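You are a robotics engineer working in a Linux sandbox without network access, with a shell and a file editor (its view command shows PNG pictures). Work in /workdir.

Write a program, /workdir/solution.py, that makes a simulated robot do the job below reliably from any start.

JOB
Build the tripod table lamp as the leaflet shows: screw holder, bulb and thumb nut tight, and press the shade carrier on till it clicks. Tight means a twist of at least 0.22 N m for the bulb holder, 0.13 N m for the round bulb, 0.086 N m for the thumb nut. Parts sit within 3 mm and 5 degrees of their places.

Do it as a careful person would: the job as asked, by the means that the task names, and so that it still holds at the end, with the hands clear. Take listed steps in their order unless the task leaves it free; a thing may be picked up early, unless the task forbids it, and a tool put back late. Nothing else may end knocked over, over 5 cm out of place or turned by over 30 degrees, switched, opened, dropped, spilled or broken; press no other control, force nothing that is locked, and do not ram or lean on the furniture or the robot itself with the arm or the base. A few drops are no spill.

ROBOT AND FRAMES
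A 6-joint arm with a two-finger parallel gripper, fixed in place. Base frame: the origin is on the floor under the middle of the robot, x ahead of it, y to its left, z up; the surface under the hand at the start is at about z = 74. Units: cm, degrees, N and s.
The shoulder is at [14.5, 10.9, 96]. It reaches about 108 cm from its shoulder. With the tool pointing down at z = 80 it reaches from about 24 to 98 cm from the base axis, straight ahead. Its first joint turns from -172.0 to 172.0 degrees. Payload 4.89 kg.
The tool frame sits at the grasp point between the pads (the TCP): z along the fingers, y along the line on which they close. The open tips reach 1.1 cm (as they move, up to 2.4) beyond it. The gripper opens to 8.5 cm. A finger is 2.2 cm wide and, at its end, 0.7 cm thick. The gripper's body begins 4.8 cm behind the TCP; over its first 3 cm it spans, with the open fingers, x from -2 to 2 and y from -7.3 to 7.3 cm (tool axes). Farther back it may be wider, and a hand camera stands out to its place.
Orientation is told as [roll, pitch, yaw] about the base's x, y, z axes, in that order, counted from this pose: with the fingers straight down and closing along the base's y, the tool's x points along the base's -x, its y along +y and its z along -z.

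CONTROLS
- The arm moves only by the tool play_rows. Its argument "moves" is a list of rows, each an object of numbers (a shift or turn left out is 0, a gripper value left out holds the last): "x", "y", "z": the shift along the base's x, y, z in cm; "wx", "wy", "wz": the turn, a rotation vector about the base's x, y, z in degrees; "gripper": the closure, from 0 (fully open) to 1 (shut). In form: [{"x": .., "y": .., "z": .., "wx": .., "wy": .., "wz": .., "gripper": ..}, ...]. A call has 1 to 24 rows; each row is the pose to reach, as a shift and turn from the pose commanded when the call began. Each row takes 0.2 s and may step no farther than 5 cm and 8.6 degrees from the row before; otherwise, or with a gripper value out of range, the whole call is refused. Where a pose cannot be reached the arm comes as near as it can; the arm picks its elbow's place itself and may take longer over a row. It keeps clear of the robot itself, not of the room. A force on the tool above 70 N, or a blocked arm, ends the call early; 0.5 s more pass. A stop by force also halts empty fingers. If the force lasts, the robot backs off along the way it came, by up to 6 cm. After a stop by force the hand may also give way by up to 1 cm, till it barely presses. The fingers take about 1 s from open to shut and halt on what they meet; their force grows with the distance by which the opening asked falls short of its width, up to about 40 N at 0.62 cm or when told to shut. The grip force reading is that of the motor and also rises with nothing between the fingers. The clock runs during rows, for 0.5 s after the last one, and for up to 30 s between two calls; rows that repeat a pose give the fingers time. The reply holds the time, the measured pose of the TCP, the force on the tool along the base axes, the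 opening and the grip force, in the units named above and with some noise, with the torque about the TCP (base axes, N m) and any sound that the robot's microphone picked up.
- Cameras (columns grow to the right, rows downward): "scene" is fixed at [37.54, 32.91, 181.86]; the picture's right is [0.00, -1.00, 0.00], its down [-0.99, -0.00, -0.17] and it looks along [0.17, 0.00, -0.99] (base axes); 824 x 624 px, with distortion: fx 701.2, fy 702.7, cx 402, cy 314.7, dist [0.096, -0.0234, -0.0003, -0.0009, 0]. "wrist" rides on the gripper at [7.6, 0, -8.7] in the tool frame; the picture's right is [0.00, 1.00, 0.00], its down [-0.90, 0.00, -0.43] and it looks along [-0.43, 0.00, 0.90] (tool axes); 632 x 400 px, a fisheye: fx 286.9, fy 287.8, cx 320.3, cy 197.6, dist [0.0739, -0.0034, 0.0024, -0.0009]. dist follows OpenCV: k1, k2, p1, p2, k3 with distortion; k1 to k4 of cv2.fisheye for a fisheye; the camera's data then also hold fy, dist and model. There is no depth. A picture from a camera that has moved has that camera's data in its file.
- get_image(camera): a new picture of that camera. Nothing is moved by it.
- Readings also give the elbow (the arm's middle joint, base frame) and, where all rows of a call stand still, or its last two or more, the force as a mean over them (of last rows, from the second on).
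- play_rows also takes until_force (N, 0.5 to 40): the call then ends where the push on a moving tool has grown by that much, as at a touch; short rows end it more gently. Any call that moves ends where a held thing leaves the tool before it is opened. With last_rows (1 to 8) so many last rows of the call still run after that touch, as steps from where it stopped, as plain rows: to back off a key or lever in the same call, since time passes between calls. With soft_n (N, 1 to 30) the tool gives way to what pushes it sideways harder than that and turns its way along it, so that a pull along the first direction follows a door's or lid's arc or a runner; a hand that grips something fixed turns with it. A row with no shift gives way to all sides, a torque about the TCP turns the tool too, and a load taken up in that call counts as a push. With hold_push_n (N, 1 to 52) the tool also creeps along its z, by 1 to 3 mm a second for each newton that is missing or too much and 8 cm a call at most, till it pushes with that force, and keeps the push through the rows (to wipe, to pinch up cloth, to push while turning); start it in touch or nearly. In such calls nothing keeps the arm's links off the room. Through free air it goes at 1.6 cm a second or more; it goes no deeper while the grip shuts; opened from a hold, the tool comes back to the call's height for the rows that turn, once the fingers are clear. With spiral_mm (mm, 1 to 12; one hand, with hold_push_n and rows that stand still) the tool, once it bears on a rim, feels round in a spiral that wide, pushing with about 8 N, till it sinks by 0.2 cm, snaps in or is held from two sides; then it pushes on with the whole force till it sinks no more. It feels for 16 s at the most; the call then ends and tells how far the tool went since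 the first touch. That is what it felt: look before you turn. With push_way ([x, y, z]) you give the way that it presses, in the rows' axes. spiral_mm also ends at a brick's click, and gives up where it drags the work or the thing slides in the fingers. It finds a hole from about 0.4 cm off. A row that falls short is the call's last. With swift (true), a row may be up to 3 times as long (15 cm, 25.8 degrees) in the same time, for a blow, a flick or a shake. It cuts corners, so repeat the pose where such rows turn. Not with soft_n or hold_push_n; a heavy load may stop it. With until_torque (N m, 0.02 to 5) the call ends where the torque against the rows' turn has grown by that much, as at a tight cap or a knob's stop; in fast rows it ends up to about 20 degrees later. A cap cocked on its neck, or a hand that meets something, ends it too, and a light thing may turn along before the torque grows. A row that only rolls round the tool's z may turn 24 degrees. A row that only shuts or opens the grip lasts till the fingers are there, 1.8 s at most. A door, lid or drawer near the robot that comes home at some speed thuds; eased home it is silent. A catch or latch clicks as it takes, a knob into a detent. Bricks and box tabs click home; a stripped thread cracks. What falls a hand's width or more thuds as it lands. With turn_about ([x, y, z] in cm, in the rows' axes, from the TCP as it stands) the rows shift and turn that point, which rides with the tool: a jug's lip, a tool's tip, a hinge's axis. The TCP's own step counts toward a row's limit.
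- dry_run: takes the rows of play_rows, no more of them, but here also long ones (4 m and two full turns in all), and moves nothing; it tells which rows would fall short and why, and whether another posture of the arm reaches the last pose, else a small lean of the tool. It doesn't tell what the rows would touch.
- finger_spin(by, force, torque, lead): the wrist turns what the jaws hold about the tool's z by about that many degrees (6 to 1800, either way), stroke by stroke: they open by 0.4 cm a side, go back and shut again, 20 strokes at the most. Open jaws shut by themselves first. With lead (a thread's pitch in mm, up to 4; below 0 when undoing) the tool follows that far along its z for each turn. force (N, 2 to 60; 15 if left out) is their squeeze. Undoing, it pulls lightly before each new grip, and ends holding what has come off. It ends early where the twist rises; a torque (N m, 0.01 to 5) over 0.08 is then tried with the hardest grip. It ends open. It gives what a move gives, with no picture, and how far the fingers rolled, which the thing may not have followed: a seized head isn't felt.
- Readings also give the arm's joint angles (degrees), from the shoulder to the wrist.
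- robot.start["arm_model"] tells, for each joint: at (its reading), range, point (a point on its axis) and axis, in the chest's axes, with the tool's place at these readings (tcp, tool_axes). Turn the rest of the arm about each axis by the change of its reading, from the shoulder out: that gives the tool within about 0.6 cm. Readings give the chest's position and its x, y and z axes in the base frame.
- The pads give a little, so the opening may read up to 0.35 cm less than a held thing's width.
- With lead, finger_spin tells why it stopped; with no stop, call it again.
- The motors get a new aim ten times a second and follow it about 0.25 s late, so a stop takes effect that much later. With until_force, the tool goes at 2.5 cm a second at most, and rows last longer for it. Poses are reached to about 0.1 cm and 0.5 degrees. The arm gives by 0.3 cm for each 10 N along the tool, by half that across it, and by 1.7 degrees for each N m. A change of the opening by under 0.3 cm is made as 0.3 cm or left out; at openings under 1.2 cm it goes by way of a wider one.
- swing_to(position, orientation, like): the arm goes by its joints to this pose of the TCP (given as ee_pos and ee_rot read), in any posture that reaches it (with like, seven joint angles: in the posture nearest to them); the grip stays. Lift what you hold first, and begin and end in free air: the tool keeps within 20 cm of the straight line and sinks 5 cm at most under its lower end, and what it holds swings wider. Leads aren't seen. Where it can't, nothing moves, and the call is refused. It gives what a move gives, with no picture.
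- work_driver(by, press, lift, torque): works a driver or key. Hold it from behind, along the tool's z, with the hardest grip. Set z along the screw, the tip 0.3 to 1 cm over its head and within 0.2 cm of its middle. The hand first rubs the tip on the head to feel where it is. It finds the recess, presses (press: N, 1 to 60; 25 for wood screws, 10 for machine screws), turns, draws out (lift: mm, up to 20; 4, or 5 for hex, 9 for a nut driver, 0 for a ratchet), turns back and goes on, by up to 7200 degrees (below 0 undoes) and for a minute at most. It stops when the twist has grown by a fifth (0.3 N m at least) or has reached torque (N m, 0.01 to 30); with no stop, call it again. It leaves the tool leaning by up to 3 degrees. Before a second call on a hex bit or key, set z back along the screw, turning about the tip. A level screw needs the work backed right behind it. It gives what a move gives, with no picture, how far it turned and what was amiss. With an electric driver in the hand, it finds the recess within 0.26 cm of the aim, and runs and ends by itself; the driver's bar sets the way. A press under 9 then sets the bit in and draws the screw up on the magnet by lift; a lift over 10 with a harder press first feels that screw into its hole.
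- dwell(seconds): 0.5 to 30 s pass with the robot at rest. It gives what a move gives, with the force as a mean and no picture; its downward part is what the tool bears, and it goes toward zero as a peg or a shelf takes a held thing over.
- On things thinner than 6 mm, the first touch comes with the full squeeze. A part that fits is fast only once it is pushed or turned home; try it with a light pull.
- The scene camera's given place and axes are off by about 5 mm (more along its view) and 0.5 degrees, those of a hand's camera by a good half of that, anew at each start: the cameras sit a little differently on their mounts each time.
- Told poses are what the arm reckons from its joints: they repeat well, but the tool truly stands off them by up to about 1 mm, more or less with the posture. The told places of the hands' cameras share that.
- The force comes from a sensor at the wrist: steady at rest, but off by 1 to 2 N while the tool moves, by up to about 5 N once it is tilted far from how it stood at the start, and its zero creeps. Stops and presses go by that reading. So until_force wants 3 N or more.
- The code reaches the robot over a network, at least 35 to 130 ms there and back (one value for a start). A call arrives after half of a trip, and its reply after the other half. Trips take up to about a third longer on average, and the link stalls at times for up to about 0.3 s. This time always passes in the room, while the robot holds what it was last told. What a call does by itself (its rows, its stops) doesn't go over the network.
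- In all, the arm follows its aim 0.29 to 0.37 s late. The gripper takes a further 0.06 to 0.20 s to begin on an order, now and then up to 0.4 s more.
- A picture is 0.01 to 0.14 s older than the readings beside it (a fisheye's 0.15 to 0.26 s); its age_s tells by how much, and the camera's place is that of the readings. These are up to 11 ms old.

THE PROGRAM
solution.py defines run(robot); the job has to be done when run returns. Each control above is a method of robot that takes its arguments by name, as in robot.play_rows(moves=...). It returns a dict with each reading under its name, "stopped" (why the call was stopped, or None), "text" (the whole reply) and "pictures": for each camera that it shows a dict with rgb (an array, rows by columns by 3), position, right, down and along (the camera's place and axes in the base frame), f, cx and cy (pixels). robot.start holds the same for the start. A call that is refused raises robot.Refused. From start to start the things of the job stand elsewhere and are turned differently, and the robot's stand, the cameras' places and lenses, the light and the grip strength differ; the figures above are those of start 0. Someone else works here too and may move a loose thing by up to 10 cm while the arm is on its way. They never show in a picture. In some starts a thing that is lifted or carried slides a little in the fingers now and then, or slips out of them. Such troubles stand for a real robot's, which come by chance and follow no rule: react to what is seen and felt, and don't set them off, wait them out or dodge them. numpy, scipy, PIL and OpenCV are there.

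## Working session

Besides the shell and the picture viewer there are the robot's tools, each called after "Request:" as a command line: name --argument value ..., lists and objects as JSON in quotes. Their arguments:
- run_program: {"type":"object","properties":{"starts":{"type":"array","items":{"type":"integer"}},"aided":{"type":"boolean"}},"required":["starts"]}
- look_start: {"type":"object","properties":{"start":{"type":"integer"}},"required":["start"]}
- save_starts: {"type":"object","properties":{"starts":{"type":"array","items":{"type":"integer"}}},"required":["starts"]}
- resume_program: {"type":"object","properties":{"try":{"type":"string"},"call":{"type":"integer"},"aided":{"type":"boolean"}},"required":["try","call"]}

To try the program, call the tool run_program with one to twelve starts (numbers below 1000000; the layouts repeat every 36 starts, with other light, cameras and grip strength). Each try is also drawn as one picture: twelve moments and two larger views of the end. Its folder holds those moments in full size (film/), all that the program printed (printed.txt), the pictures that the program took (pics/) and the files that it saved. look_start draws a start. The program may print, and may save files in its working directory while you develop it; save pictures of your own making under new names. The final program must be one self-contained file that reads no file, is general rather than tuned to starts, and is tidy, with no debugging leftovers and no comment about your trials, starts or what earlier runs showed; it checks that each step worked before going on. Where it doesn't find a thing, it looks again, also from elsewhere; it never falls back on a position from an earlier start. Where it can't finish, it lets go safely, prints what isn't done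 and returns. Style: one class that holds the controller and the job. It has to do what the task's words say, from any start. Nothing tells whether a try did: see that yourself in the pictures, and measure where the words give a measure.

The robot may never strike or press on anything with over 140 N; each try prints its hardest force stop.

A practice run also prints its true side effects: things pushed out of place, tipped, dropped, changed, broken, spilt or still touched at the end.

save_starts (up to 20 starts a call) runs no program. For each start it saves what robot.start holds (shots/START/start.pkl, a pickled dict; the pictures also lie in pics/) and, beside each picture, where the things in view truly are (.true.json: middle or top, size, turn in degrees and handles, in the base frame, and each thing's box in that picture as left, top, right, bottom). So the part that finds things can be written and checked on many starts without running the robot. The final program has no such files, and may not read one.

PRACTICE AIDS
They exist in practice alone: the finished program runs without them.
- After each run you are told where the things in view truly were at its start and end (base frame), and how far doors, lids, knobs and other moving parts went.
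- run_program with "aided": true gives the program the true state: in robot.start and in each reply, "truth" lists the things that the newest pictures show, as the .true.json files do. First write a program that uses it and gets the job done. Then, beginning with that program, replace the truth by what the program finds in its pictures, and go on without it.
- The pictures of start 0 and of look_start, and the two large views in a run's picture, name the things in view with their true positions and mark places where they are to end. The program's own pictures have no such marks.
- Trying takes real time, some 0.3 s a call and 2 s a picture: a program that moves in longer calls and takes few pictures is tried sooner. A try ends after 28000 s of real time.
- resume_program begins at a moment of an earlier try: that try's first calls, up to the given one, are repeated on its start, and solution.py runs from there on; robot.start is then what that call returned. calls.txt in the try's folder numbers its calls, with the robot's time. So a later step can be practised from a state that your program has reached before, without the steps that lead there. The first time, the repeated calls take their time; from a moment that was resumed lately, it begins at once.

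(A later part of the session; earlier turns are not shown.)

```bash
cd /workdir; cat src/c_vision.py
```

```text
# ---------------------------------------------------------------- pictures

FIELD_OF_VIEW = np.radians(62)
AREA = np.array([(-32.0, -52.0), (118.0, 112.0)])
LOWEST, TALLEST, LEAFLET_SLOPE = 7.5, 28.0, 1.85
GLIMPSED, SEEN, FOUND, SURE = 0.33, 0.42, 0.55, 0.72
CAMERA_PLACE, MOUNT_SLACK = np.array([7.6, 0, -8.7]), (0.5, 0.5, 0.5, 0.4, 0.4, 0.4)
SLICE_CELL, SLICE_HEIGHTS = 0.4, (0.7, 1.3, 2.0, 2.7, 3.4, 5.1, 9.6)


def make_view(picture, tool, gap):
    u, _, v = np.linalg.svd(np.column_stack([picture[k] for k in ("right", "down", "along")]))
    return dict(rgb=np.asarray(picture["rgb"], np.uint8), told=frame(u @ v, picture["position"]), tool=tool, gap=gap,
                focal=np.array([picture["f"], picture["fy"]]), middle=np.array([picture["cx"], picture["cy"]]),
                bend=np.r_[np.array(picture["dist"])[::-1], 1.0])


def project(view, points):
    """Fisheye pixels of points in the base frame."""
    p = (points - view["pose"][:3, 3]) @ view["pose"][:3, :3]
    radius = np.maximum(np.hypot(p[..., 0], p[..., 1]), 1e-9)
    off_axis = np.arctan2(radius, p[..., 2])
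    return p[..., :2] * (off_axis * np.polyval(view["bend"], off_axis ** 2) / radius)[..., None] * view["focal"] + view["middle"]


def sample(image, pixels, interpolation=cv2.INTER_LINEAR):
    """Values of an image at a 2-D array of pixels; zero outside it."""
    return cv2.remap(image, pixels.astype(np.float32), None, interpolation)


def blot(view, mask, spheres):
    """Clears the pixels of a mask that spheres cover."""
    local = apply(inverse(view["pose"]), spheres[:, :3])
    ranges = np.linalg.norm(local, axis=1)
    ahead = (ranges > 1.3 * spheres[:, 3]) & (local[:, 2] > 0.2 * ranges)
    sizes = 1.15 * view["focal"][0] * np.arcsin(spheres[ahead, 3] / ranges[ahead])
    for pixel, size in zip(project(view, spheres[ahead, :3]), sizes):
        cv2.circle(mask, (int(pixel[0]), int(pixel[1])), int(size) + 2, 0, -1)
    return mask


def aim(view, mount, doubt=0.1):
    """Sets a view's camera pose from the mount's correction and masks the hand in it."""
    view["pose"] = view["told"] @ mount
    mask = np.zeros(view["rgb"].shape[:2], np.uint8)
    rim = view["focal"][0] * FIELD_OF_VIEW * np.polyval(view["bend"], FIELD_OF_VIEW ** 2)
    cv2.circle(mask, tuple(int(c) for c in view["middle"]), int(rim), 1, -1)
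    mask[:3] = mask[-3:] = mask[:, :3] = mask[:, -3:] = 0
    hand = hand_spheres(round(view["gap"], 1))
    hand = hand[hand[:, 2] > -9]
    view["mask"] = blot(view, mask, np.c_[apply(view["tool"], hand[:, :3]), hand[:, 3] + doubt])


def table_colour(views, level):
    """The table's colour: what most of the surface within the arm's reach shows."""
    spots = np.array([[heading(b) * r + Z * level for b in range(0, 60)] for r in range(40, 80)])
    colours = np.vstack([sample(v["rgb"], project(v, spots))[sample(v["mask"], project(v, spots)) > 0] for v in views]) * 1.0
    warmth = (colours[:, 0] - colours[:, 2]) / (colours.sum(1) + 30)
    return np.median(colours[warmth < np.percentile(warmth, 50)], axis=0)


def develop(view, table):
    """Adds the lightness and warmth channels, in which the table is neutral grey, and tells golden from red."""
    rgb = view["rgb"] / table.astype(np.float32)
    light, red = rgb.mean(2), rgb[..., 0] - rgb[..., 2]
    view["channels"] = np.dstack([light, red / np.sqrt(light + 0.08)])
    view["golden"] = cv2.GaussianBlur(rgb[..., 1] - rgb[..., 2] - 0.28 * red, None, 1.0) > 0


def outline_in(view, thing, others):
    """The part of a thing's contour that neither it, nor the hand, nor other things hide."""
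    eye = view["pose"][:3, 3]
    local, tangents, weights = contour(thing, eye)
    points = apply(thing["pose"], local)
    seen = sample(view["mask"], project(view, points)[None], cv2.INTER_NEAREST)[0] > 0
    steps = np.r_[0.15, 0.3, np.arange(0.5, min(55, np.linalg.norm(centre(thing) - eye) + 8), 0.4)]
    rays = (points[seen, None] + unit(eye - points[seen])[:, None] * steps[:, None]).reshape(-1, 3)
    limits = np.tile(np.minimum(0.03 * steps, 0.1) - 0.05, seen.sum())
    hidden = part_distance(thing, rays, 0.05) < limits
    sight = unit(eye - centre(thing))
    for other in others:
        reach = sum(np.linalg.norm(part_box(t["kind"])[1]) for t in (thing, other))
        if other is not thing and np.linalg.norm(np.cross(centre(other) - centre(thing), sight)) < reach:
            hidden |= part_distance(other, rays, 0.15) < 0.15
    seen[seen] = ~hidden.reshape(-1, len(steps)).any(1)
    return local[seen], tangents[seen], weights[seen]


def find_edges(view, pixels, normals, weights, reach):
    """Offset and strength of the best edge across each contour point, within `reach` pixels."""
    steps = np.arange(-np.ceil(reach) - 1.5, np.ceil(reach) + 1.6, 0.5)
    lines = pixels[:, None] + normals[:, None] * steps[:, None]
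    along = (normals[:, ::-1] * [1, -1])[:, None]
    profile = sum(sample(view["channels"], lines + k * along, cv2.INTER_CUBIC) for k in (-1, 0, 1)) / 3
    slope = 2 * np.linalg.norm(ndimage.gaussian_filter1d(profile, 1.4, axis=1, order=1) * weights[:, None], axis=2)
    peaks = (slope[:, 1:-1] >= slope[:, 2:]) & (slope[:, 1:-1] >= slope[:, :-2])
    merit = np.minimum(slope[:, 1:-1], 0.2) * peaks * np.exp(-(steps[1:-1] / reach) ** 2)
    best, rows = merit.argmax(1) + 1, np.arange(len(pixels))
    a, b, c = (slope[rows, best + k] for k in (-1, 0, 1))
    offsets = steps[best] + 0.5 * np.clip(0.5 * (a - c) / np.minimum(a - 2 * b + c, -1e-9), -1, 1)
    return offsets, np.clip((b - 0.015) / 0.06, 0, 1) * (merit.max(1) > 0)


def compare(view, pose, outline, reach):
    """Contour points, how their edge offsets change as they move, the offsets and their strengths."""
    local, tangents, weights = outline
    points = apply(pose, local)
    pixels = project(view, points)
    rates = np.stack([project(view, points + 0.01 * axis) - pixels for axis in (X, Y, Z)], -1) / 0.01
    normals = unit(np.einsum("nij,nj->ni", rates, tangents @ pose[:3, :3].T))[:, ::-1] * [1, -1]
    slopes = np.einsum("ni,nij->nj", normals, rates)
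    reach = max(1.8, reach * np.median(np.linalg.norm(slopes, axis=1)))
    return (points, slopes, *find_edges(view, pixels, normals, weights, reach), reach)


def motion_rates(about, points, slopes):
    """Change of the edge offsets with shifts along and turns about a frame's axes."""
    return np.c_[slopes @ about[:3, :3], np.radians(np.cross(points - about[:3, 3], slopes) @ about[:3, :3])]


def adjust(group, views, about, slack, reaches, others=(), camera=(0,) * 6):
    """Moves a rigid group of things, and the camera on its mount, until contours lie on edges.

    The group may shift along and turn about the axes of the frame `about` by about `slack` (cm, degrees),
    the camera by about `camera`; legs count less, for their play in the sockets. Returns the correction to the mount.
    """
    slack, state = np.r_[slack, camera], np.zeros(12)
    starts, cameras = [thing["pose"] for thing in group], [view["pose"] for view in views]
    for stage, reach in enumerate(reaches):
        if stage % 3 == 0:
            outlines = [(thing, view, outline_in(view, thing, others)) for thing in group for view in views]
        blocks = []
        for thing, view, outline in outlines:
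            if len(outline[0]) >= 5:
                points, slopes, offsets, strengths, pixels = compare(view, thing["pose"], outline, reach)
                rates = np.c_[motion_rates(about, points, slopes), -motion_rates(view["pose"], points, slopes)]
                play = 2.5 if thing["kind"] == "leg" and thing is not group[0] else 1
                trust = strengths * min(1, 25 / len(points)) / (0.3 * play) ** 2
                blocks.append(np.c_[rates * slack, offsets, trust, np.full(len(points), max(0.45, pixels / 4))])
        if not blocks:
            break
        table = np.vstack(blocks)
        rates, (offsets, trust, scale), change = table[:, :-3], table[:, -3:].T, 0 * state
        for _ in range(6):
            weighted = rates.T * trust / (1 + ((rates @ change - offsets) / scale) ** 2)
            change = np.linalg.solve(weighted @ rates + np.eye(12), weighted @ offsets - state)
        state += change
        for thing, start in zip(group, starts):
            thing["pose"] = about @ twist((state * slack)[:6]) @ inverse(about) @ start
        for view, pose in zip(views, cameras):
            view["pose"] = pose @ twist((state * slack)[6:])
    return twist((state * slack)[6:])


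def agreement(thing, view, others=()):
    """Share of a thing's visible contour that lies on edges in a view, and the number of its points."""
    outline = outline_in(view, thing, others)
    if len(outline[0]) < 8:
        return 0.0, 0
    _, slopes, offsets, strengths, _ = compare(view, thing["pose"], outline, 0.12)
    tolerance = np.maximum(0.9, 0.1 * np.linalg.norm(slopes, axis=1))
    return float(np.mean(strengths * np.exp(-(offsets / tolerance) ** 2))), len(offsets)


def score(group, views, others=()):
    """Share of all the things' contour points in all the views that lie on edges."""
    shares, counts = np.array([agreement(thing, view, others) for thing in group for view in views] + [(0, 4)]).T
    return float(shares @ counts / counts.sum())


def best_views(thing, views, most):
    """The nearest views that show a thing's middle."""
    spot = centre(thing)
    showing = [v for v in views if sample(v["mask"], project(v, spot)[None, None], cv2.INTER_NEAREST).any()]
    return sorted(showing, key=lambda v: np.linalg.norm(v["pose"][:3, 3] - spot))[:most]


def resting_slack(thing, shift=1.0, level=0.0):
    """Frame and slack for fitting a thing that rests on the table, or askew on something else."""
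    pose, kind = thing["pose"], thing["kind"]
    if thing.get("askew"):
        return frame(pos=centre(thing)), (shift, shift, shift / 2, 6 * shift, 6 * shift, 10)
    if kind != "leg" and abs(pose[2, 2]) < 0.9:
        axes = turn(Z, bearing(pose[:3, 2]))
        return frame(axes, centre(thing)), (shift, shift, 0.1, 8 * (kind in ("carrier", "shade")), 2, 10)
    return frame(pos=centre(thing)), (shift, shift, level, 0, 0, 10 * (kind in ("foot", "leg", "carrier", "shade")))


def grid(cell, height):
    xs, ys = (np.arange(low, high, cell) for low, high in AREA.T)
    return np.stack([*np.meshgrid(xs, ys, indexing="ij"), np.full((len(xs), len(ys)), height)], -1).astype(np.float32)


def tones(view):
    """How warm, how white and how blue each pixel is, from 0 to 1."""
    light, warmth = cv2.split(view["channels"])
    warm = cv2.GaussianBlur(warmth * np.sqrt(light + 0.08) / (light + 0.15), None, 0.7)
    around = cv2.medianBlur(np.clip(light * 110, 0, 255).astype(np.uint8), 71) / np.float32(110)
    white = np.clip((light / (around + 0.02) - 1.0) / 0.25, 0, 1) * np.clip((0.3 - abs(warm)) / 0.1, 0, 1)
    return np.dstack([np.clip((warm - 0.2) / 0.3, 0, 1) * view["golden"], white, np.clip((-warm - 0.15) / 0.25, 0, 1)])


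def colour_slices(views, level):
    """For each height, how well all views agree that a cell is warm, white or blue."""
    grids = [grid(SLICE_CELL, level + height) for height in SLICE_HEIGHTS]
    totals = np.zeros((len(grids), *grids[0].shape[:2], 4), np.float32)
    for view in views:
        image = np.dstack([np.log(0.1 + 0.9 * tones(view)), np.ones(view["mask"].shape, np.float32)]) * view["mask"][..., None]
        for total, cells in zip(totals, grids):
            total += sample(image, project(view, cells))
    return np.exp((totals[..., :3] - 1) / (totals[..., 3:] + 0.43))


def template(kind, rest):
    """For each slice that cuts a resting part, a mask that counts its inside up and its surroundings down."""
    surface = SHAPES[kind][0][1]
    pieces = [piece for piece in SHAPES[kind] if piece[1] == surface]
    middle = centre(part(kind, rest)) * [1, 1, 0]
    n = int((max(part_box(kind)[1]) + 2.5) / SLICE_CELL)
    cells = np.mgrid[-n:n + 1, -n:n + 1, 0:1].reshape(3, -1).T * SLICE_CELL + middle
    d = np.array([shape_distance(pieces, apply(inverse(rest), cells + Z * h)) for h in SLICE_HEIGHTS])
    inside = (d < 0.15).reshape(len(d), 2 * n + 1, -1)
    around = ((d > 0.6) & (d < 1.6)).reshape(inside.shape) & inside.any((1, 2))[:, None, None]
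    masks = (inside / inside.sum() - around / around.sum()).astype(np.float32)
    return {i: mask for i, mask in enumerate(masks) if mask.any()}


def proposals(kind, slices, level, count, upsets=()):
    """Likely resting poses of a kind of part, best first."""
    tone = {WHITE: 1, BLUE: 2}.get(SHAPES[kind][0][1], 0)
    planes = [np.ascontiguousarray(s[..., tone]) for s in slices]
    found = []
    for rest, period in [*RESTS[kind], *upsets]:
        masks = template(kind, rest)
        best, yaws = np.zeros_like(planes[0]), np.zeros_like(planes[0])
        for yaw in range(0, max(period, 1), 9 if kind in ("leg", "carrier", "shade") else 15):
            fit = 0
            for i, mask in masks.items():
                spin = cv2.getRotationMatrix2D((len(mask) // 2,) * 2, yaw, 1)
                fit = fit + cv2.filter2D(planes[i], -1, cv2.warpAffine(mask, spin, mask.shape))
            yaws[fit > best], best = yaw, np.maximum(best, fit)
        for i, j in np.argwhere((best == ndimage.maximum_filter(best, 11)) & (best > 0.05)):
            found.append((best[i, j], resting(kind, rest, yaws[i, j], [*(AREA[0] + SLICE_CELL * np.array([i, j])), level])))
    return [thing for _, thing in sorted(found, key=lambda f: -f[0])[:count]]


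def face_sockets(foot, views):
    """Turns the foot's frame till its sockets lie on the dark holes."""
    spots = apply(foot["pose"], [[heading(a + b) * SOCKET_RADIUS + Z * FOOT_TOP for a in range(120)] for b in (0, 120, 240)])
    light = sum(np.where(sample(v["mask"], project(v, spots)), sample(v["channels"], project(v, spots))[..., 0], 1) for v in views)
    foot["pose"] = foot["pose"] @ frame(turn(Z, ndimage.gaussian_filter1d(light.sum(0), 4, mode="wrap").argmin()))


def overlaps(a, b, share=0.2):
    """Whether two things would have to share much of their room."""
    if {a["kind"], b["kind"]} == {"bulb", "stand"} and not lies(a) and not lies(b):
        return False
    return max((part_distance(t, placed_spheres(u)[:, :3], 0.2) < 0.2).mean() for t, u in ((a, b), (b, a))) > share


def lookalikes(thing):
    """Other resting poses that show nearly the same outline."""
    kind, pose = thing["kind"], thing["pose"]
    if kind == "leg":
        along = unit([LEG_OFFSET, 0, -LEG_KINK])
        return [pose @ frame(turn(along, flip), along * slide) for flip in (0, 180) for slide in (-0.9, 0, 0.9)]
    if kind == "bulb" and lies(thing):
        globe = frame(pos=apply(pose, Z * GLOBE_HEIGHT))
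        return [globe @ frame(turn(Z, yaw)) @ inverse(globe) @ pose for yaw in range(30, 360, 30)]
    if kind == "carrier" and lies(thing):
        return [pose @ frame(turn(Z, roll)) for roll in (28, -28)]
    period = {"carrier": 180, "shade": 120}.get(kind, 0)
    return [pose @ frame(turn(Z, yaw)) for yaw in range(15, period, 15)]


def bulb_in(stand):
    return part("bulb", shifted(stand["pose"], STAND_FLOOR * Z))


def tried(thing, views, known):
    """Fits a proposed part to the views that show it best; returns its score and the part."""
    near = best_views(thing, views, 5)
    if len(near) < 2:
        return 0.0, thing
    if thing["kind"] == "foot":
        face_sockets(thing, near)
    if thing["kind"] == "stand":
        known = known + [bulb_in(thing)]
    adjust([thing], near, *resting_slack(thing), (0.7, 0.5, 0.35, 0.25, 0.15), known)
    return score([thing], near, known), thing


def detect(kind, count, views, slices, level, known):
    """Finds up to `count` loose parts of a kind, each checked by its outline in several views."""
    found, least = [], FOUND if SHAPES[kind][0][1] == WHITE else SEEN
    stood = [bulb_in(t) for t in known if (kind, t["kind"]) == ("bulb", "stand")]
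    for thing in stood + proposals(kind, slices, level, 30):
        sure = [t for merit, t in found if merit > SURE]
        if len(sure) < count and not any(overlaps(thing, t) for t in known + sure):
            found.append(tried(thing, views, known))
    chosen = []
    for merit, thing in sorted(found, key=lambda f: -f[0]):
        if merit > 0.7 * least and len(chosen) < count and not any(overlaps(thing, t) for t in known + chosen):
            rivals = [tried(part(kind, pose), views, known) for pose in lookalikes(thing)]
            merit, thing = max([(merit, thing)] + rivals, key=lambda f: f[0])
            chosen += [thing] * (merit > least)
    return chosen


def suspects(kind, views, slices, level, known):
    """The few likeliest places, apart from each other, of a part that may lie any way up."""
    guesses = proposals(kind, slices, level, 60, UPSETS.get(kind, ()))
    trials = [tried(thing, views, known) for thing in guesses if not any(overlaps(thing, other, 0.6) for other in known)]
    chosen = []
    for merit, thing in sorted(trials, key=lambda trial: -trial[0]):
        if merit > 0.22 and all(np.linalg.norm(centre(thing) - centre(other)) > 4 for other in chosen):
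            chosen.append(thing)
    return chosen[:4]


def propped(thing, level):
    """Ways in which a part may lie askew, with one side or all of it on something low."""
    kind, middle = thing["kind"], centre(thing)
    along = thing["pose"][:3, :3] @ [-0.37 * (kind == "leg"), 0, 1]
    for tilt, side in itertools.product((9, 18), (0, 180) if kind == "leg" else (0, 90, 180, 270)):
        pose = frame(turn(heading(bearing(along) + 90 + side), tilt), middle) @ shifted(thing["pose"], -middle)
        yield dict(part(kind, shifted(pose, (level - placed_spheres(part(kind, pose))[:, 2].min()) * Z)), askew=True)
    for height in (2 * LEG_THICK, FOOT_TOP):
        yield dict(part(kind, shifted(thing["pose"], height * Z)), askew=True)


def hole_evidence(thing, views):
    """Above zero if a part's holes show dark where they face the camera, below zero if they don't."""
    contrasts = []
    for (piece, _, ring), view in itertools.product(SHAPES[thing["kind"]], views):
        middle = ring.mean(0)
        if piece == "mark" and unit(apply(inverse(thing["pose"]), view["pose"][:3, 3]) - middle)[2] * np.sign(middle[2] - 0.1) > 0.35:
            rings = apply(thing["pose"], [middle + size * (ring - middle) for size in (0.4, 1.8)])
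            inside, outside = sample(view["channels"], project(view, rings))[..., 0].mean(1)
            contrasts.append(0.85 - inside / max(outside, 0.05))
    return 0.25 * np.clip(np.mean(contrasts or [0]), -0.5, 0.5)


def identify(guess, views, known, level):
    """The way of lying, at about a guess's place, that suits the views best: its score and the part."""
    kind, spot = guess["kind"], [*centre(guess)[:2], level]
    things = [resting(kind, rest, yaw, spot) for rest, period in RESTS[kind] + UPSETS.get(kind, [])
              for yaw in range(0, max(period, 1), 15 if kind in ("leg", "carrier", "shade") else 30)]
    trials = sorted((tried(thing, views, known) for thing in [guess] + things), key=lambda trial: -trial[0])
    trials += [tried(part(kind, pose), views, known) for pose in lookalikes(trials[0][1])]
    if max(merit for merit, _ in trials) < SURE:
        askew = [tried(thing, views, known) for _, flat in trials[:5] for thing in propped(flat, level)]
        trials += [(merit - 0.08, thing) for merit, thing in askew]
    return max(((merit + hole_evidence(thing, views), thing) for merit, thing in trials
                if not any(overlaps(thing, other) for other in known)), key=lambda trial: trial[0], default=(0, guess))


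def bare_table(view):
    """Pixels that show bare table: wide, smooth, grey regions."""
    smooth = cv2.GaussianBlur(view["channels"], None, 1.5) * np.float32([1, 0.7])
    slope = np.sqrt((cv2.Sobel(smooth, -1, 1, 0) ** 2 + cv2.Sobel(smooth, -1, 0, 1) ** 2).sum(2)) / 8
    plain = (slope < 0.019) & (abs(smooth[..., 1]) < 0.1) & (smooth[..., 0] > 0.35) & (view["mask"] > 0)
    plain = cv2.morphologyEx(plain.astype(np.uint8), cv2.MORPH_OPEN, np.ones((3, 3), np.uint8))
    _, labels, stats, _ = cv2.connectedComponentsWithStats(plain, connectivity=4)
    wide = np.flatnonzero(stats[:, cv2.CC_STAT_AREA] > 2500)
    bare = np.isin(labels, wide[wide > 0]).astype(np.uint8)
    return cv2.morphologyEx(cv2.dilate(bare, np.ones((3, 3), np.uint8)), cv2.MORPH_CLOSE, np.ones((5, 5), np.uint8))


def hull(mask):
    corners = cv2.convexHull(np.argwhere(mask)[:, ::-1].astype(np.int32))
    return cv2.fillConvexPoly(np.zeros(mask.shape, np.uint8), corners, 1) > 0


def rectangle(mask):
    corners = cv2.boxPoints(cv2.minAreaRect(np.argwhere(mask)[:, ::-1].astype(np.int32)))
    return cv2.fillConvexPoly(np.zeros(mask.shape, np.uint8), corners.round().astype(np.int32), 1) > 0


def pieces_of(mask, least):
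    """A mask without its connected pieces of less than `least` cells."""
    labels, _ = ndimage.label(mask)
    return mask & (np.bincount(labels.ravel())[labels] >= least)


def distances_to(thing, spots):
    """Distances of spots from a thing, as seen from above."""
    return KDTree(placed_spheres(thing)[:, :2]).query(spots[..., :2])[0]


def lean_back(heights, base):
    """Lowers the front of leaflets: tall things that lean away from a long, straight edge facing the robot."""
    labels, _ = ndimage.label(pieces_of(heights > 0.5 * TALLEST, 200))
    for label in range(1, labels.max() + 1):
        footprint = ndimage.binary_dilation(labels == label, iterations=10, mask=heights > 0)
        cells, edges = np.argwhere(footprint) + AREA[0] - base[:2], []
        for back in bearing(cells.mean(0)) + np.arange(-45, 45.0):
            depths = cells @ heading(back)[:2]
            fronts = np.arange(depths.min(), depths.max(), 0.25)
            before, at, behind = (np.searchsorted(np.sort(depths), fronts + k) for k in (-2, 0, 2))
            lengths = (behind - 2 * at + before) / 2
            edges.append((lengths.max(), depths - fronts[lengths.argmax()]))
        length, depths = max(edges, key=lambda edge: edge[0])
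        if length > 32:
            slope = np.where(depths > -1.5, np.maximum(2.0, LEAFLET_SLOPE * (depths + 1)), TALLEST)
            heights[footprint] = np.minimum(heights[footprint], slope)


def obstacle_heights(views, known, level, base):
    """Heights of all that isn't a known part, and where the table is bare, in cells of 1 cm.

    A spot is free down to the lowest line of sight that passes over it to bare table. Beyond the
    table's outline and the robot's own surroundings stand walls.
    """
    ground = grid(1.0, level)
    votes = []
    for view in views:
        usable = view["mask"].copy()
        for thing in known:
            blot(view, usable, placed_spheres(thing) + [0, 0, 0, 0.4])
        votes.append(sample(np.dstack([bare_table(view) * usable, usable]).astype(np.float32), project(view, ground)))
    bare, seen = sum(votes).transpose(2, 0, 1)
    table = pieces_of(bare > 0.45 * np.maximum(seen, 1), 1000)
    if not table.any():
        raise RuntimeError("no table in sight")
    ranges = np.linalg.norm(ground[..., :2] - base[:2], axis=-1)
    outline = hull(table | ndimage.binary_erosion(rectangle(table)) & (ranges > 75))
    for thing in known:
        under = distances_to(thing, ground) < 2.2
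        table |= ndimage.binary_fill_holes(under) & outline
    blocked = pieces_of(ndimage.binary_opening(outline & ~table & ((seen > 0.5) | (ranges > 42)), np.ones((2, 2))), 7)
    heights = np.where(blocked, TALLEST, 0.0)
    for height in np.arange(LOWEST, TALLEST):
        for view, vote in zip(views, votes):
            eye = view["pose"][:3, 3]
            ends = eye[:2] + (ground[..., :2] - eye[:2]) * (eye[2] - level) / max(eye[2] - level - height, 1)
            through = sample(vote[..., 0] * table, (ends - AREA[0])[..., ::-1]) > 0.9
            heights[through] = np.minimum(heights[through], height)
    heights = ndimage.grey_opening(heights, 2)
    lean_back(heights, base)
    heights[~hull(outline | (ranges < 38))] = np.inf
    return heights, outline & ~blocked


def distance_field(heights):
    """Signed distance from the obstacles, in cells of 1 cm above the table."""
    free = heights[..., None] <= np.arange(50)
    return np.where(free, ndimage.distance_transform_edt(free), 1 - ndimage.distance_transform_edt(~free)) - 0.6
```

```bash
cd /workdir; cat src/d_arm.py src/e_grasps.py
```

```text
# ---------------------------------------------------------------- arm and clearance

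BODY_CORNER, BODY_RADIUS, SELF_MARGIN = (14.0, -6.5), 20.0, 3.0


def arm_layout(start):
    """Link lengths and joint ranges, read from the arm's own description."""
    model = start["arm_model"]
    point = np.array(model["point"]) + start["chest position"]
    tcp = np.array(model["tcp"]) + start["chest position"]
    side = heading(model["at"][0] + 90)
    flat = point - np.outer((point - point[0]) @ side, side)
    return dict(
        base=point[0],
        upper=np.linalg.norm(flat[3] - flat[1]),
        fore=np.linalg.norm(flat[4] - flat[3]),
        link=np.linalg.norm(flat[6] - flat[5] + np.array(model["axis"][6]) * ((flat[5] - flat[6]) @ model["axis"][6])),
        hand=(tcp - point[5]) @ model["axis"][6],
        offset=(point[5] - point[0]) @ side,
        limits=np.delete(np.array(model["range"]), 2, axis=0))


def arm_chain(arm, q):
    """Tool pose at these joint angles, and the corner points of the arm."""
    out, side = heading(q[0]), heading(q[0] + 90)
    a, b, c, d = np.radians([q[1], q[1] + q[2], q[1] + q[2] - q[3], q[4]])
    elbow = arm["base"] + arm["upper"] * (np.sin(a) * out + np.cos(a) * Z)
    first = elbow + arm["fore"] * (np.sin(b) * out + np.cos(b) * Z)
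    link = np.cos(c) * out - np.sin(c) * Z
    second = first + arm["offset"] * side
    third = second + arm["link"] * link
    z = np.cos(d) * side - np.sin(d) * (np.sin(c) * out + np.cos(c) * Z)
    x = turn(z, q[5]) @ -link
    tool = frame(np.column_stack([x, np.cross(z, x), z]), third + arm["hand"] * z)
    return tool, (elbow, first, second, third)


def arm_joints(arm, tool):
    """Joint angles for a tool pose, elbow up and well within all limits, or None."""
    z = tool[:3, 2]
    third = tool[:3, 3] - arm["hand"] * z - arm["base"]
    radius = np.hypot(*third[:2])
    if radius < 1.7 * arm["offset"]:
        return None
    q1 = bearing(third) - np.degrees(np.arcsin(arm["offset"] / radius))
    out, side = heading(q1), heading(q1 + 90)
    pitch = np.arctan2(-z @ out, -z[2])
    link = np.cos(pitch) * out - np.sin(pitch) * Z
    first = third - arm["link"] * link
    reach, rise, a, b = first @ out, first[2], arm["upper"], arm["fore"]
    bend = (reach ** 2 + rise ** 2 - a * a - b * b) / (2 * a * b)
    if not np.cos(np.radians(160)) < bend < np.cos(np.radians(14)):
        return None
    q3 = np.arccos(bend)
    q2 = np.arctan2(reach, rise) - np.arctan2(b * np.sin(q3), a + b * bend)
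    q6 = np.arctan2(np.cross(-link, tool[:3, 0]) @ z, -link @ tool[:3, 0])
    q = np.r_[q1, np.degrees([q2, q3, q2 + q3 - pitch, np.arccos(np.clip(z @ side, -1, 1)), q6])]
    inside = np.all(q > arm["limits"][:, 0] + 3) and np.all(q < arm["limits"][:, 1] - 3)
    return q if inside and 15 < q[4] < 143 else None


def finger_reach(gap):
    """How far the finger tips stand beyond the TCP at this opening."""
    return 1.1 + 5.75 * (np.sqrt(1 - ((gap / 2 - 0.57) / 5.75) ** 2) - 0.765)


def beads(a, b, radius, step=None):
    """A row of spheres (x, y, z, radius) that covers a capsule."""
    n = int(np.ceil(np.linalg.norm(np.subtract(b, a)) / (step or radius))) + 1
    return np.c_[np.linspace(a, b, n), np.full(n, radius)]


@functools.lru_cache(maxsize=None)
def hand_spheres(gap):
    """Spheres that fill the hand, in the tool frame."""
    end, half = finger_reach(gap), gap / 2
    swing = np.radians(40) - np.arcsin((half - 0.57) / 5.75)
    crank = (3.06 + 3.15 * np.cos(swing) + 0.38 * np.sin(swing), -8.35 + 3.15 * np.sin(swing) - 0.38 * np.cos(swing))
    knuckle, hinge = (half + 2.55, end - 5.1), (half + 0.75, end - 4.45)
    links = [((half + 0.38, end - 0.33), (half + 0.38, end - 3.75), 0.38, (-0.77, 0, 0.77)),
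             ((half + 0.75, end - 3.5), knuckle, 0.55, (-0.55, 0.55)),
             (knuckle, crank, 0.6, (-0.8, 0.8)),
             (crank, (3.06, -8.35), 0.7, (0,)),
             (hinge, (1.32, -7.75), 0.6, (-1.35, 0, 1.35))]
    rows = [beads((x, s * a[0], a[1]), (x, s * b[0], b[1]), radius, 0.7)
            for a, b, radius, offsets in links for x in offsets for s in (-1, 1)]
    rows += [beads((0, -1.8, -7.0), (0, 1.8, -7.0), 2.1), beads((0, 0, -10.5), (0, 0, -20), 4.1, 2),
             beads((3, 0, -12), (6.5, 0, -10.7), 1.0), beads((8.2, 0, -10), (8.2, 0, -10), 2.3)]
    rows += [beads((x, y, -8.6), (x, y, -11.2), 1.2) for x in (-4.2, -5.5) for y in (-0.7, 0.7)]
    return np.vstack(rows)


def robot_spheres(arm, q, gap, load=None):
    """Spheres that fill the arm, the hand and its load, and how much nearer the robot may come to itself."""
    tool, (elbow, first, second, third) = arm_chain(arm, q)
    side = second - first
    hand = hand_spheres(round(gap, 1))
    hand = hand if load is None else np.vstack([hand, load])
    hand = np.c_[apply(tool, hand[:, :3]), hand[:, 3]]
    links = np.vstack([beads(arm["base"] + side, elbow + side, 6.0), beads(elbow, first, 5.0)])
    leeway = min((cdist(hand[:, :3], links[:, :3]) - links[:, 3] - hand[:, 3:]).min() - SELF_MARGIN,
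                 *((end[:2] - BODY_CORNER).max() for end in (elbow, elbow + side)),
                 *(np.hypot(*(joint - arm["base"])[:2]) - BODY_RADIUS for joint in (first, second, third)))
    return np.vstack([hand, links[4:], beads(first - 0.22 * side, first + 0.22 * side, 7.0, 3), beads(first, second, 5.0, 3),
                      beads(second - 0.2 * (third - second), third, 4.7, 3),
                      beads(third - 2 * tool[:3, 2], third + 4 * tool[:3, 2], 4.7, 3)]), leeway


def straight(start, end, step):
    """Poses along a straight line, no more than `step` cm and 7 degrees apart."""
    way = difference(start, end)
    n = int(max(np.linalg.norm(way[:3]) / step, np.linalg.norm(way[3:]) / 7)) + 1
    return [moved(start, way * (i + 1) / n) for i in range(n)]


def joint_distance(a, b):
    """The most, in cm, that the tool can travel between two sets of joint angles."""
    return abs(b - a) @ [1.7, 1.5, 1.1, 0.6, 0.6, 0.4]


def joint_steps(a, b):
    """Joint angles from a to b in steps that move the tool by less than a row may."""
    return np.linspace(a, b, int(joint_distance(a, b) / 4) + 2)[1:]


def cheapest_path(lengths, surcharge):
    """Nodes on the cheapest way from node 0 to node 1; a link's surcharge is worked out only when it is wanted."""
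    priced = set()
    while True:
        total, before = csgraph.dijkstra(lengths, indices=0, return_predecessors=True)
        if total[1] == np.inf:
            return None
        path = [1]
        while path[0]:
            path.insert(0, before[path[0]])
        links = list(zip(path, path[1:]))
        unpriced = [link for link in links[-1:] + links if link not in priced]
        if not unpriced:
            return path
        priced.add(unpriced[0])
        lengths[unpriced[0]] += surcharge(*unpriced[0])


def thinned(start, poses):
    """Leaves out the poses that a row of at most 4 cm and 7 degrees can pass over."""
    kept = [start]
    for pose, following in zip(poses, poses[1:]):
        if not alike(kept[-1], following, 4, 6.9):
            kept.append(pose)
    return kept[1:] + poses[-1:]


def backed(tool, distance):
    return shifted(tool, -distance * tool[:3, 2])


def leaning(azimuth, tilt, roll=0):
    """Orientation of a tool that points down, leant towards an azimuth, then rolled."""
    return turn(Z, azimuth) @ turn(Y, -tilt) @ turn(Z, roll) @ TOOL_DOWN


# ---------------------------------------------------------------- grasps and seats

# Round parts: width between the pads, and how low on the part the finger tips go.
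ROUND_GRIPS = {"foot": (0.98, 14.6), "hub": (5.7, 0.35), "holder": (4.46, 1.2), "bulb": (3.85, GLOBE_HEIGHT - 1.2),
               "shade": (2.36, 9.82), "nut": (2.66, 0.55)}

# The width and the height at which they are taken when they lie on the side, and when they stand on the head.
UPSET_GRIPS = {"hub": ((5.7, 1.0), (5.7, 1.0)), "holder": ((4.46, 2.1), (5.6, 0.2)), "nut": ((2.66, 1.15), (2.66, 1.0))}


def seat_on(base, height, entry, looks, beside=0.0, travel=0.0):
    """How a part goes onto its base: its height there when set down, how far it enters, the heights above
    that at which to look, how far beside the hole to feel for the rim, and its way when screwed or pressed."""
    return SimpleNamespace(base=base, height=height, entry=entry, looks=looks, beside=beside, travel=travel)


SEATS = {"leg": seat_on("foot", SOCKET_FLOOR + LEG_HALF, 1.4, (3.0,), 1.2),
         "hub": seat_on("foot", 13.0, 2.0, (5.0,)),
         "holder": seat_on("hub", 2.4, 0.8, (3.0,), 0.9, 0.4),
         "bulb": seat_on("holder", 2.85, 0.7, (2.8,), 1.25, 0.8),
         "carrier": seat_on("holder", 1.3, 2.05, (9.0, 3.2), travel=0.9),
         "shade": seat_on("carrier", SADDLE_TOP - BOSS_BOTTOM, 2.0, (13.0, 4.0)),
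         "nut": seat_on("shade", BOSS_TOP + 0.53, 0.27, (2.4,), 0.7, 0.53)}
STAND_SEAT = seat_on("stand", STAND_FLOOR, 1.6, (3.5,), 1.35)
SEAT_YAWS = {"carrier": range(30, 360, 60), "shade": range(60, 360, 120)}

# Shifts in cm along and across the hand camera's line of sight by which a part feels for its hole, in turn.
PROBES = sorted(((0.11 * i, 0.11 * j) for i in range(-3, 4) for j in range(-2, 3) if np.hypot(i, 1.5 * j) < 3.4),
                key=lambda step: np.hypot(step[0], 1.5 * step[1]))
LEG_PROBES = ((-0.45, -0.3), (-1.05, -0.3), (0.15, -0.3), (-0.6, -0.7))
LEG_TILT = 21

# Screwed parts: the thread's pitch in mm, the twist in N m to which they are tightened, and how far in cm
# the hand bears down meanwhile, so that what lies beneath doesn't turn along.
THREADS = {"holder": (1.5, 0.33, 0.5), "bulb": (2.6, 0.2, 0.25), "nut": (0.85, 0.15, 0.45)}


def grasp(rot, tips, width, cost=0.0):
    """A hold on a part: the tool's pose in the part's frame, with the finger tips' middle at `tips`."""
    return dict(pose=frame(rot, tips - rot[:, 2] * finger_reach(width)), width=width, opening=width + 1.3, cost=cost)


def tool_axes(z, y):
    return np.column_stack([np.cross(y, z), y, z])


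def round_grasps(kind, tilts):
    width, low = ROUND_GRIPS[kind]
    for tilt, azimuth in itertools.product(tilts, range(0, 360, 20)):
        rot = leaning(azimuth, tilt)
        inset = 1.1 - min(abs(tilt) / 40, 0.5)
        corner = Z * low - np.sign(tilt or 1) * inset * heading(azimuth)
        yield grasp(rot, corner - np.sign(tilt or 1) * 1.1 * rot[:, 0], width, abs(tilt) / 40)


def upset_grasps(thing, turning):
    """Holds across a round part that lies on its side or head; those for turning it over lean half the way."""
    up, kind = thing["pose"][2, :3], thing["kind"]
    on_head = up[2] < -0.7
    width, height = UPSET_GRIPS[kind][int(on_head)]
    tilts = ((135, 128, 142) if on_head else (45, 52, 59, 38)) if turning else range(45, 181, 15)
    for tilt, azimuth, flip, past in itertools.product(tilts, range(0, 360, 20), (0, 180), (0.8, 0.45, 0.15)):
        rot = leaning(azimuth, tilt, flip)
        if rot[:, 2] @ up < -0.55 and abs(rot[:, 1] @ up) < 0.2:
            yield grasp(rot, Z * height + past * rot[:, 2], width, 1.8 - past + rot[:, 2] @ up + 3 * abs(rot[:, 1] @ up))


def leg_grasps(leg, final):
    """Holds on a lying leg's slanted middle; the final ones lean so that it can be stood up."""
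    middle = unit([LEG_OFFSET, 0, -LEG_KINK])
    up = max((side * face for face in (Y, np.cross(middle, Y)) for side in (1, -1)), key=lambda face: leg["pose"][2, :3] @ face)
    width = 2 * (LEG_WIDTH if up[1] else LEG_THICK)
    choices = [(50, 1.0, 0, 0), (56, 1.5, 0, 0.15), (60, 2.0, 0, 0.3)]
    if not final:
        choices = [(slope, offset + np.sign(slope - 90), 0, abs(slope - 90) / 40 + abs(offset) / 6)
                   for slope in (89, 75, 60, 45, 105, 120, 135) for offset in (0, 2, -2, 3.6, -3.6)]
        choices += [(slope, 0, roll, 2.5) for slope in (89, 70, 110) for roll in (16, -16)]
    for end, (slope, offset, roll, cost) in itertools.product((1, -1), choices):
        along = end * middle
        z = np.cos(np.radians(slope)) * along - np.sin(np.radians(slope)) * up
        rot = tool_axes(z, np.cross(up, along))
        rot = turn(along, roll) @ (rot if rot[:, 0] @ along > 0 else tool_axes(z, -rot[:, 1]))
        depth = 0.5 - abs(roll) / 30
        hold = grasp(rot, along * offset - depth * up + np.sign(90 - slope) * 1.1 * rot[:, 0], width, cost)
        yield hold
        if not final:
            yield dict(hold, opening=width + 0.7, cost=cost + 0.8)


def lying_bulb_grasps(bulb, final):
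    """Holds on the globe; the final ones lean towards the cap, so that the bulb can be stood up."""
    up = bulb["pose"][2, :3]
    across = unit(np.cross(up, Z))
    pitches = (28, 18, 38) if final else range(-50, 51, 10)
    for pitch, yaw, roll, flip in itertools.product(pitches, (0, 15, -15), (0,) if final else (0, 12, -12, 22, -22), (1, -1)):
        y = turn(up, yaw) @ across
        spin = turn(np.cross(y, up), roll)
        rot = spin @ tool_axes(turn(y, pitch) @ -up, flip * y)
        past = 1.1 - abs(roll) / 35 - max(abs(pitch) - 30, 0) / 80
        cost = abs(pitch - 28 * final) / 50 + abs(yaw) / 40 + abs(roll) / 20 + 0.3 * final * (rot[2, 0] > 0)
        yield grasp(rot, Z * GLOBE_HEIGHT + past * rot[:, 2], ROUND_GRIPS["bulb"][0], cost)


def carrier_grasps(carrier, final):
    """Holds across both wires, or across the ring where the wires lie one above the other."""
    up = carrier["pose"][2, :3]
    roll = np.degrees(np.arcsin(np.clip(up[0], -1, 1))) * np.sign(up[1])
    if not lies(carrier):
        holds = [(X, 6.0, 1.0, 5.66, 0)]
    elif abs(roll) > 32:
        holds = [(unit(np.cross(up, Z)), 0.9, 1.0, 5.36, 0)]
    else:
        holds = [(heading(-share * roll), height, past + abs(share * roll) / 35, 5.28 * heading(share * roll)[0] + 0.38,
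                  share + 1.1 - past)
                 for share, height in ((0, 4.5), (0, 3.5), (0.25, 3.3), (0.5, 3.3), (0.65, 2.6)) for past in (1.1, 0.85, 0.6)]
    slopes = (75, 65, 85, 55, 45) if final else range(45, 150, 10)
    for (y, height, past, width, cost), slope, side, flip in itertools.product(holds, slopes, (1, -1), (1, -1)):
        rot = tool_axes(turn(side * y, slope) @ -Z, flip * y)
        awkward = abs(slope - (75 if final else 100)) / 60 + 0.4 * final * (rot[2, 0] > 0)
        if rot[:, 2] @ up < -0.1:
            yield grasp(rot, Z * height + past * rot[:, 2], width, cost + awkward)


def wire_grasps(carrier):
    """Holds on one wire of a lying carrier, for which the hand needs little room and may lean well aside."""
    up = carrier["pose"][2, :3]
    for side, lean, slope, flip in itertools.product((1, -1), (0, 20, -20, 35, -35), (90, 65, 115), (1, -1)):
        y = turn(Z, lean) @ unit(np.cross(up, Z))
        rot = tool_axes(turn(y, slope) @ Z, flip * y)
        yield grasp(rot, np.array([2.64 * side, 0, 4.5]) + 0.6 * rot[:, 2], 0.38, 2.5 + abs(lean) / 60)


def grasps(thing, final):
    """Holds by which a part can be fitted (final), or just carried to a better place."""
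    kind = thing["kind"]
    if kind == "leg":
        return list(leg_grasps(thing, final))
    if kind == "carrier":
        return [*carrier_grasps(thing, final), *(wire_grasps(thing) if lies(thing) and not final else ())]
    if kind == "bulb" and lies(thing):
        return list(lying_bulb_grasps(thing, final))
    if kind in UPSET_GRIPS and upset(thing):
        return list(upset_grasps(thing, final))
    if not final:
        return list(round_grasps(kind, (0, 12, 24, 34, -24, -36, -48)))
    return list(round_grasps(kind, {"shade": (0, 8, 16, 24), "hub": (0, 10, 20)}.get(kind, (0,))))


def seat_poses(kind, seat, foot_yaw=0, taken=()):
    """Poses that a part may take on its base, in the base's frame, in which the foot is turned by `foot_yaw`."""
    if kind != "leg":
        return [frame(turn(Z, foot_yaw + yaw), Z * seat.height) for yaw in SEAT_YAWS.get(kind, range(0, 360, 20))]
    upright = [frame(turn(Z, a), heading(a) * (SOCKET_RADIUS - LEG_OFFSET) + Z * seat.height) for a in (0, 120, 240)]
    return [pose @ frame(turn(Y, flip)) for pose in upright for flip in (0, 180)
            if all(np.linalg.norm(pose[:3, 3] - spot) > 2 for spot in taken)]


def leading_corner(pose, hold):
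    """The corner of an upright leg's lower end that is farthest from the hand and the rod, and the two ways to it."""
    ahead, outward = pose[:3, 1] * (1 if hold["pose"][1, 2] > -0.3 else -1), pose[:3, 0] * np.sign(pose[2, 2])
    return tip(part("leg", pose)) + LEG_THICK * ahead + LEG_WIDTH * outward, ahead, outward


def above(kind, place, hold, lift):
    """Tool pose that holds a part over its place; an upright leg is tilted over its leading corner."""
    tool = place @ hold["pose"]
    if kind == "leg" and abs(place[2, 2]) > 0.9:
        corner, ahead, outward = leading_corner(place, hold)
        tool = frame(turn(np.cross(Z, ahead + outward), LEG_TILT), corner) @ shifted(tool, -corner)
    return shifted(tool, lift * Z)


def standing_leg_grasps(leg):
    """Holds from above on the two faces of a leg that stands in its socket."""
    upright = turn(Y, 90 - 90 * np.sign(leg["pose"][2, 2]))
    return [dict(grasp(upright @ leaning(azimuth, 0), upright @ [-0.8, 0, 2.9], 2 * LEG_THICK), opening=3.8) for azimuth in (0, 180)]
```

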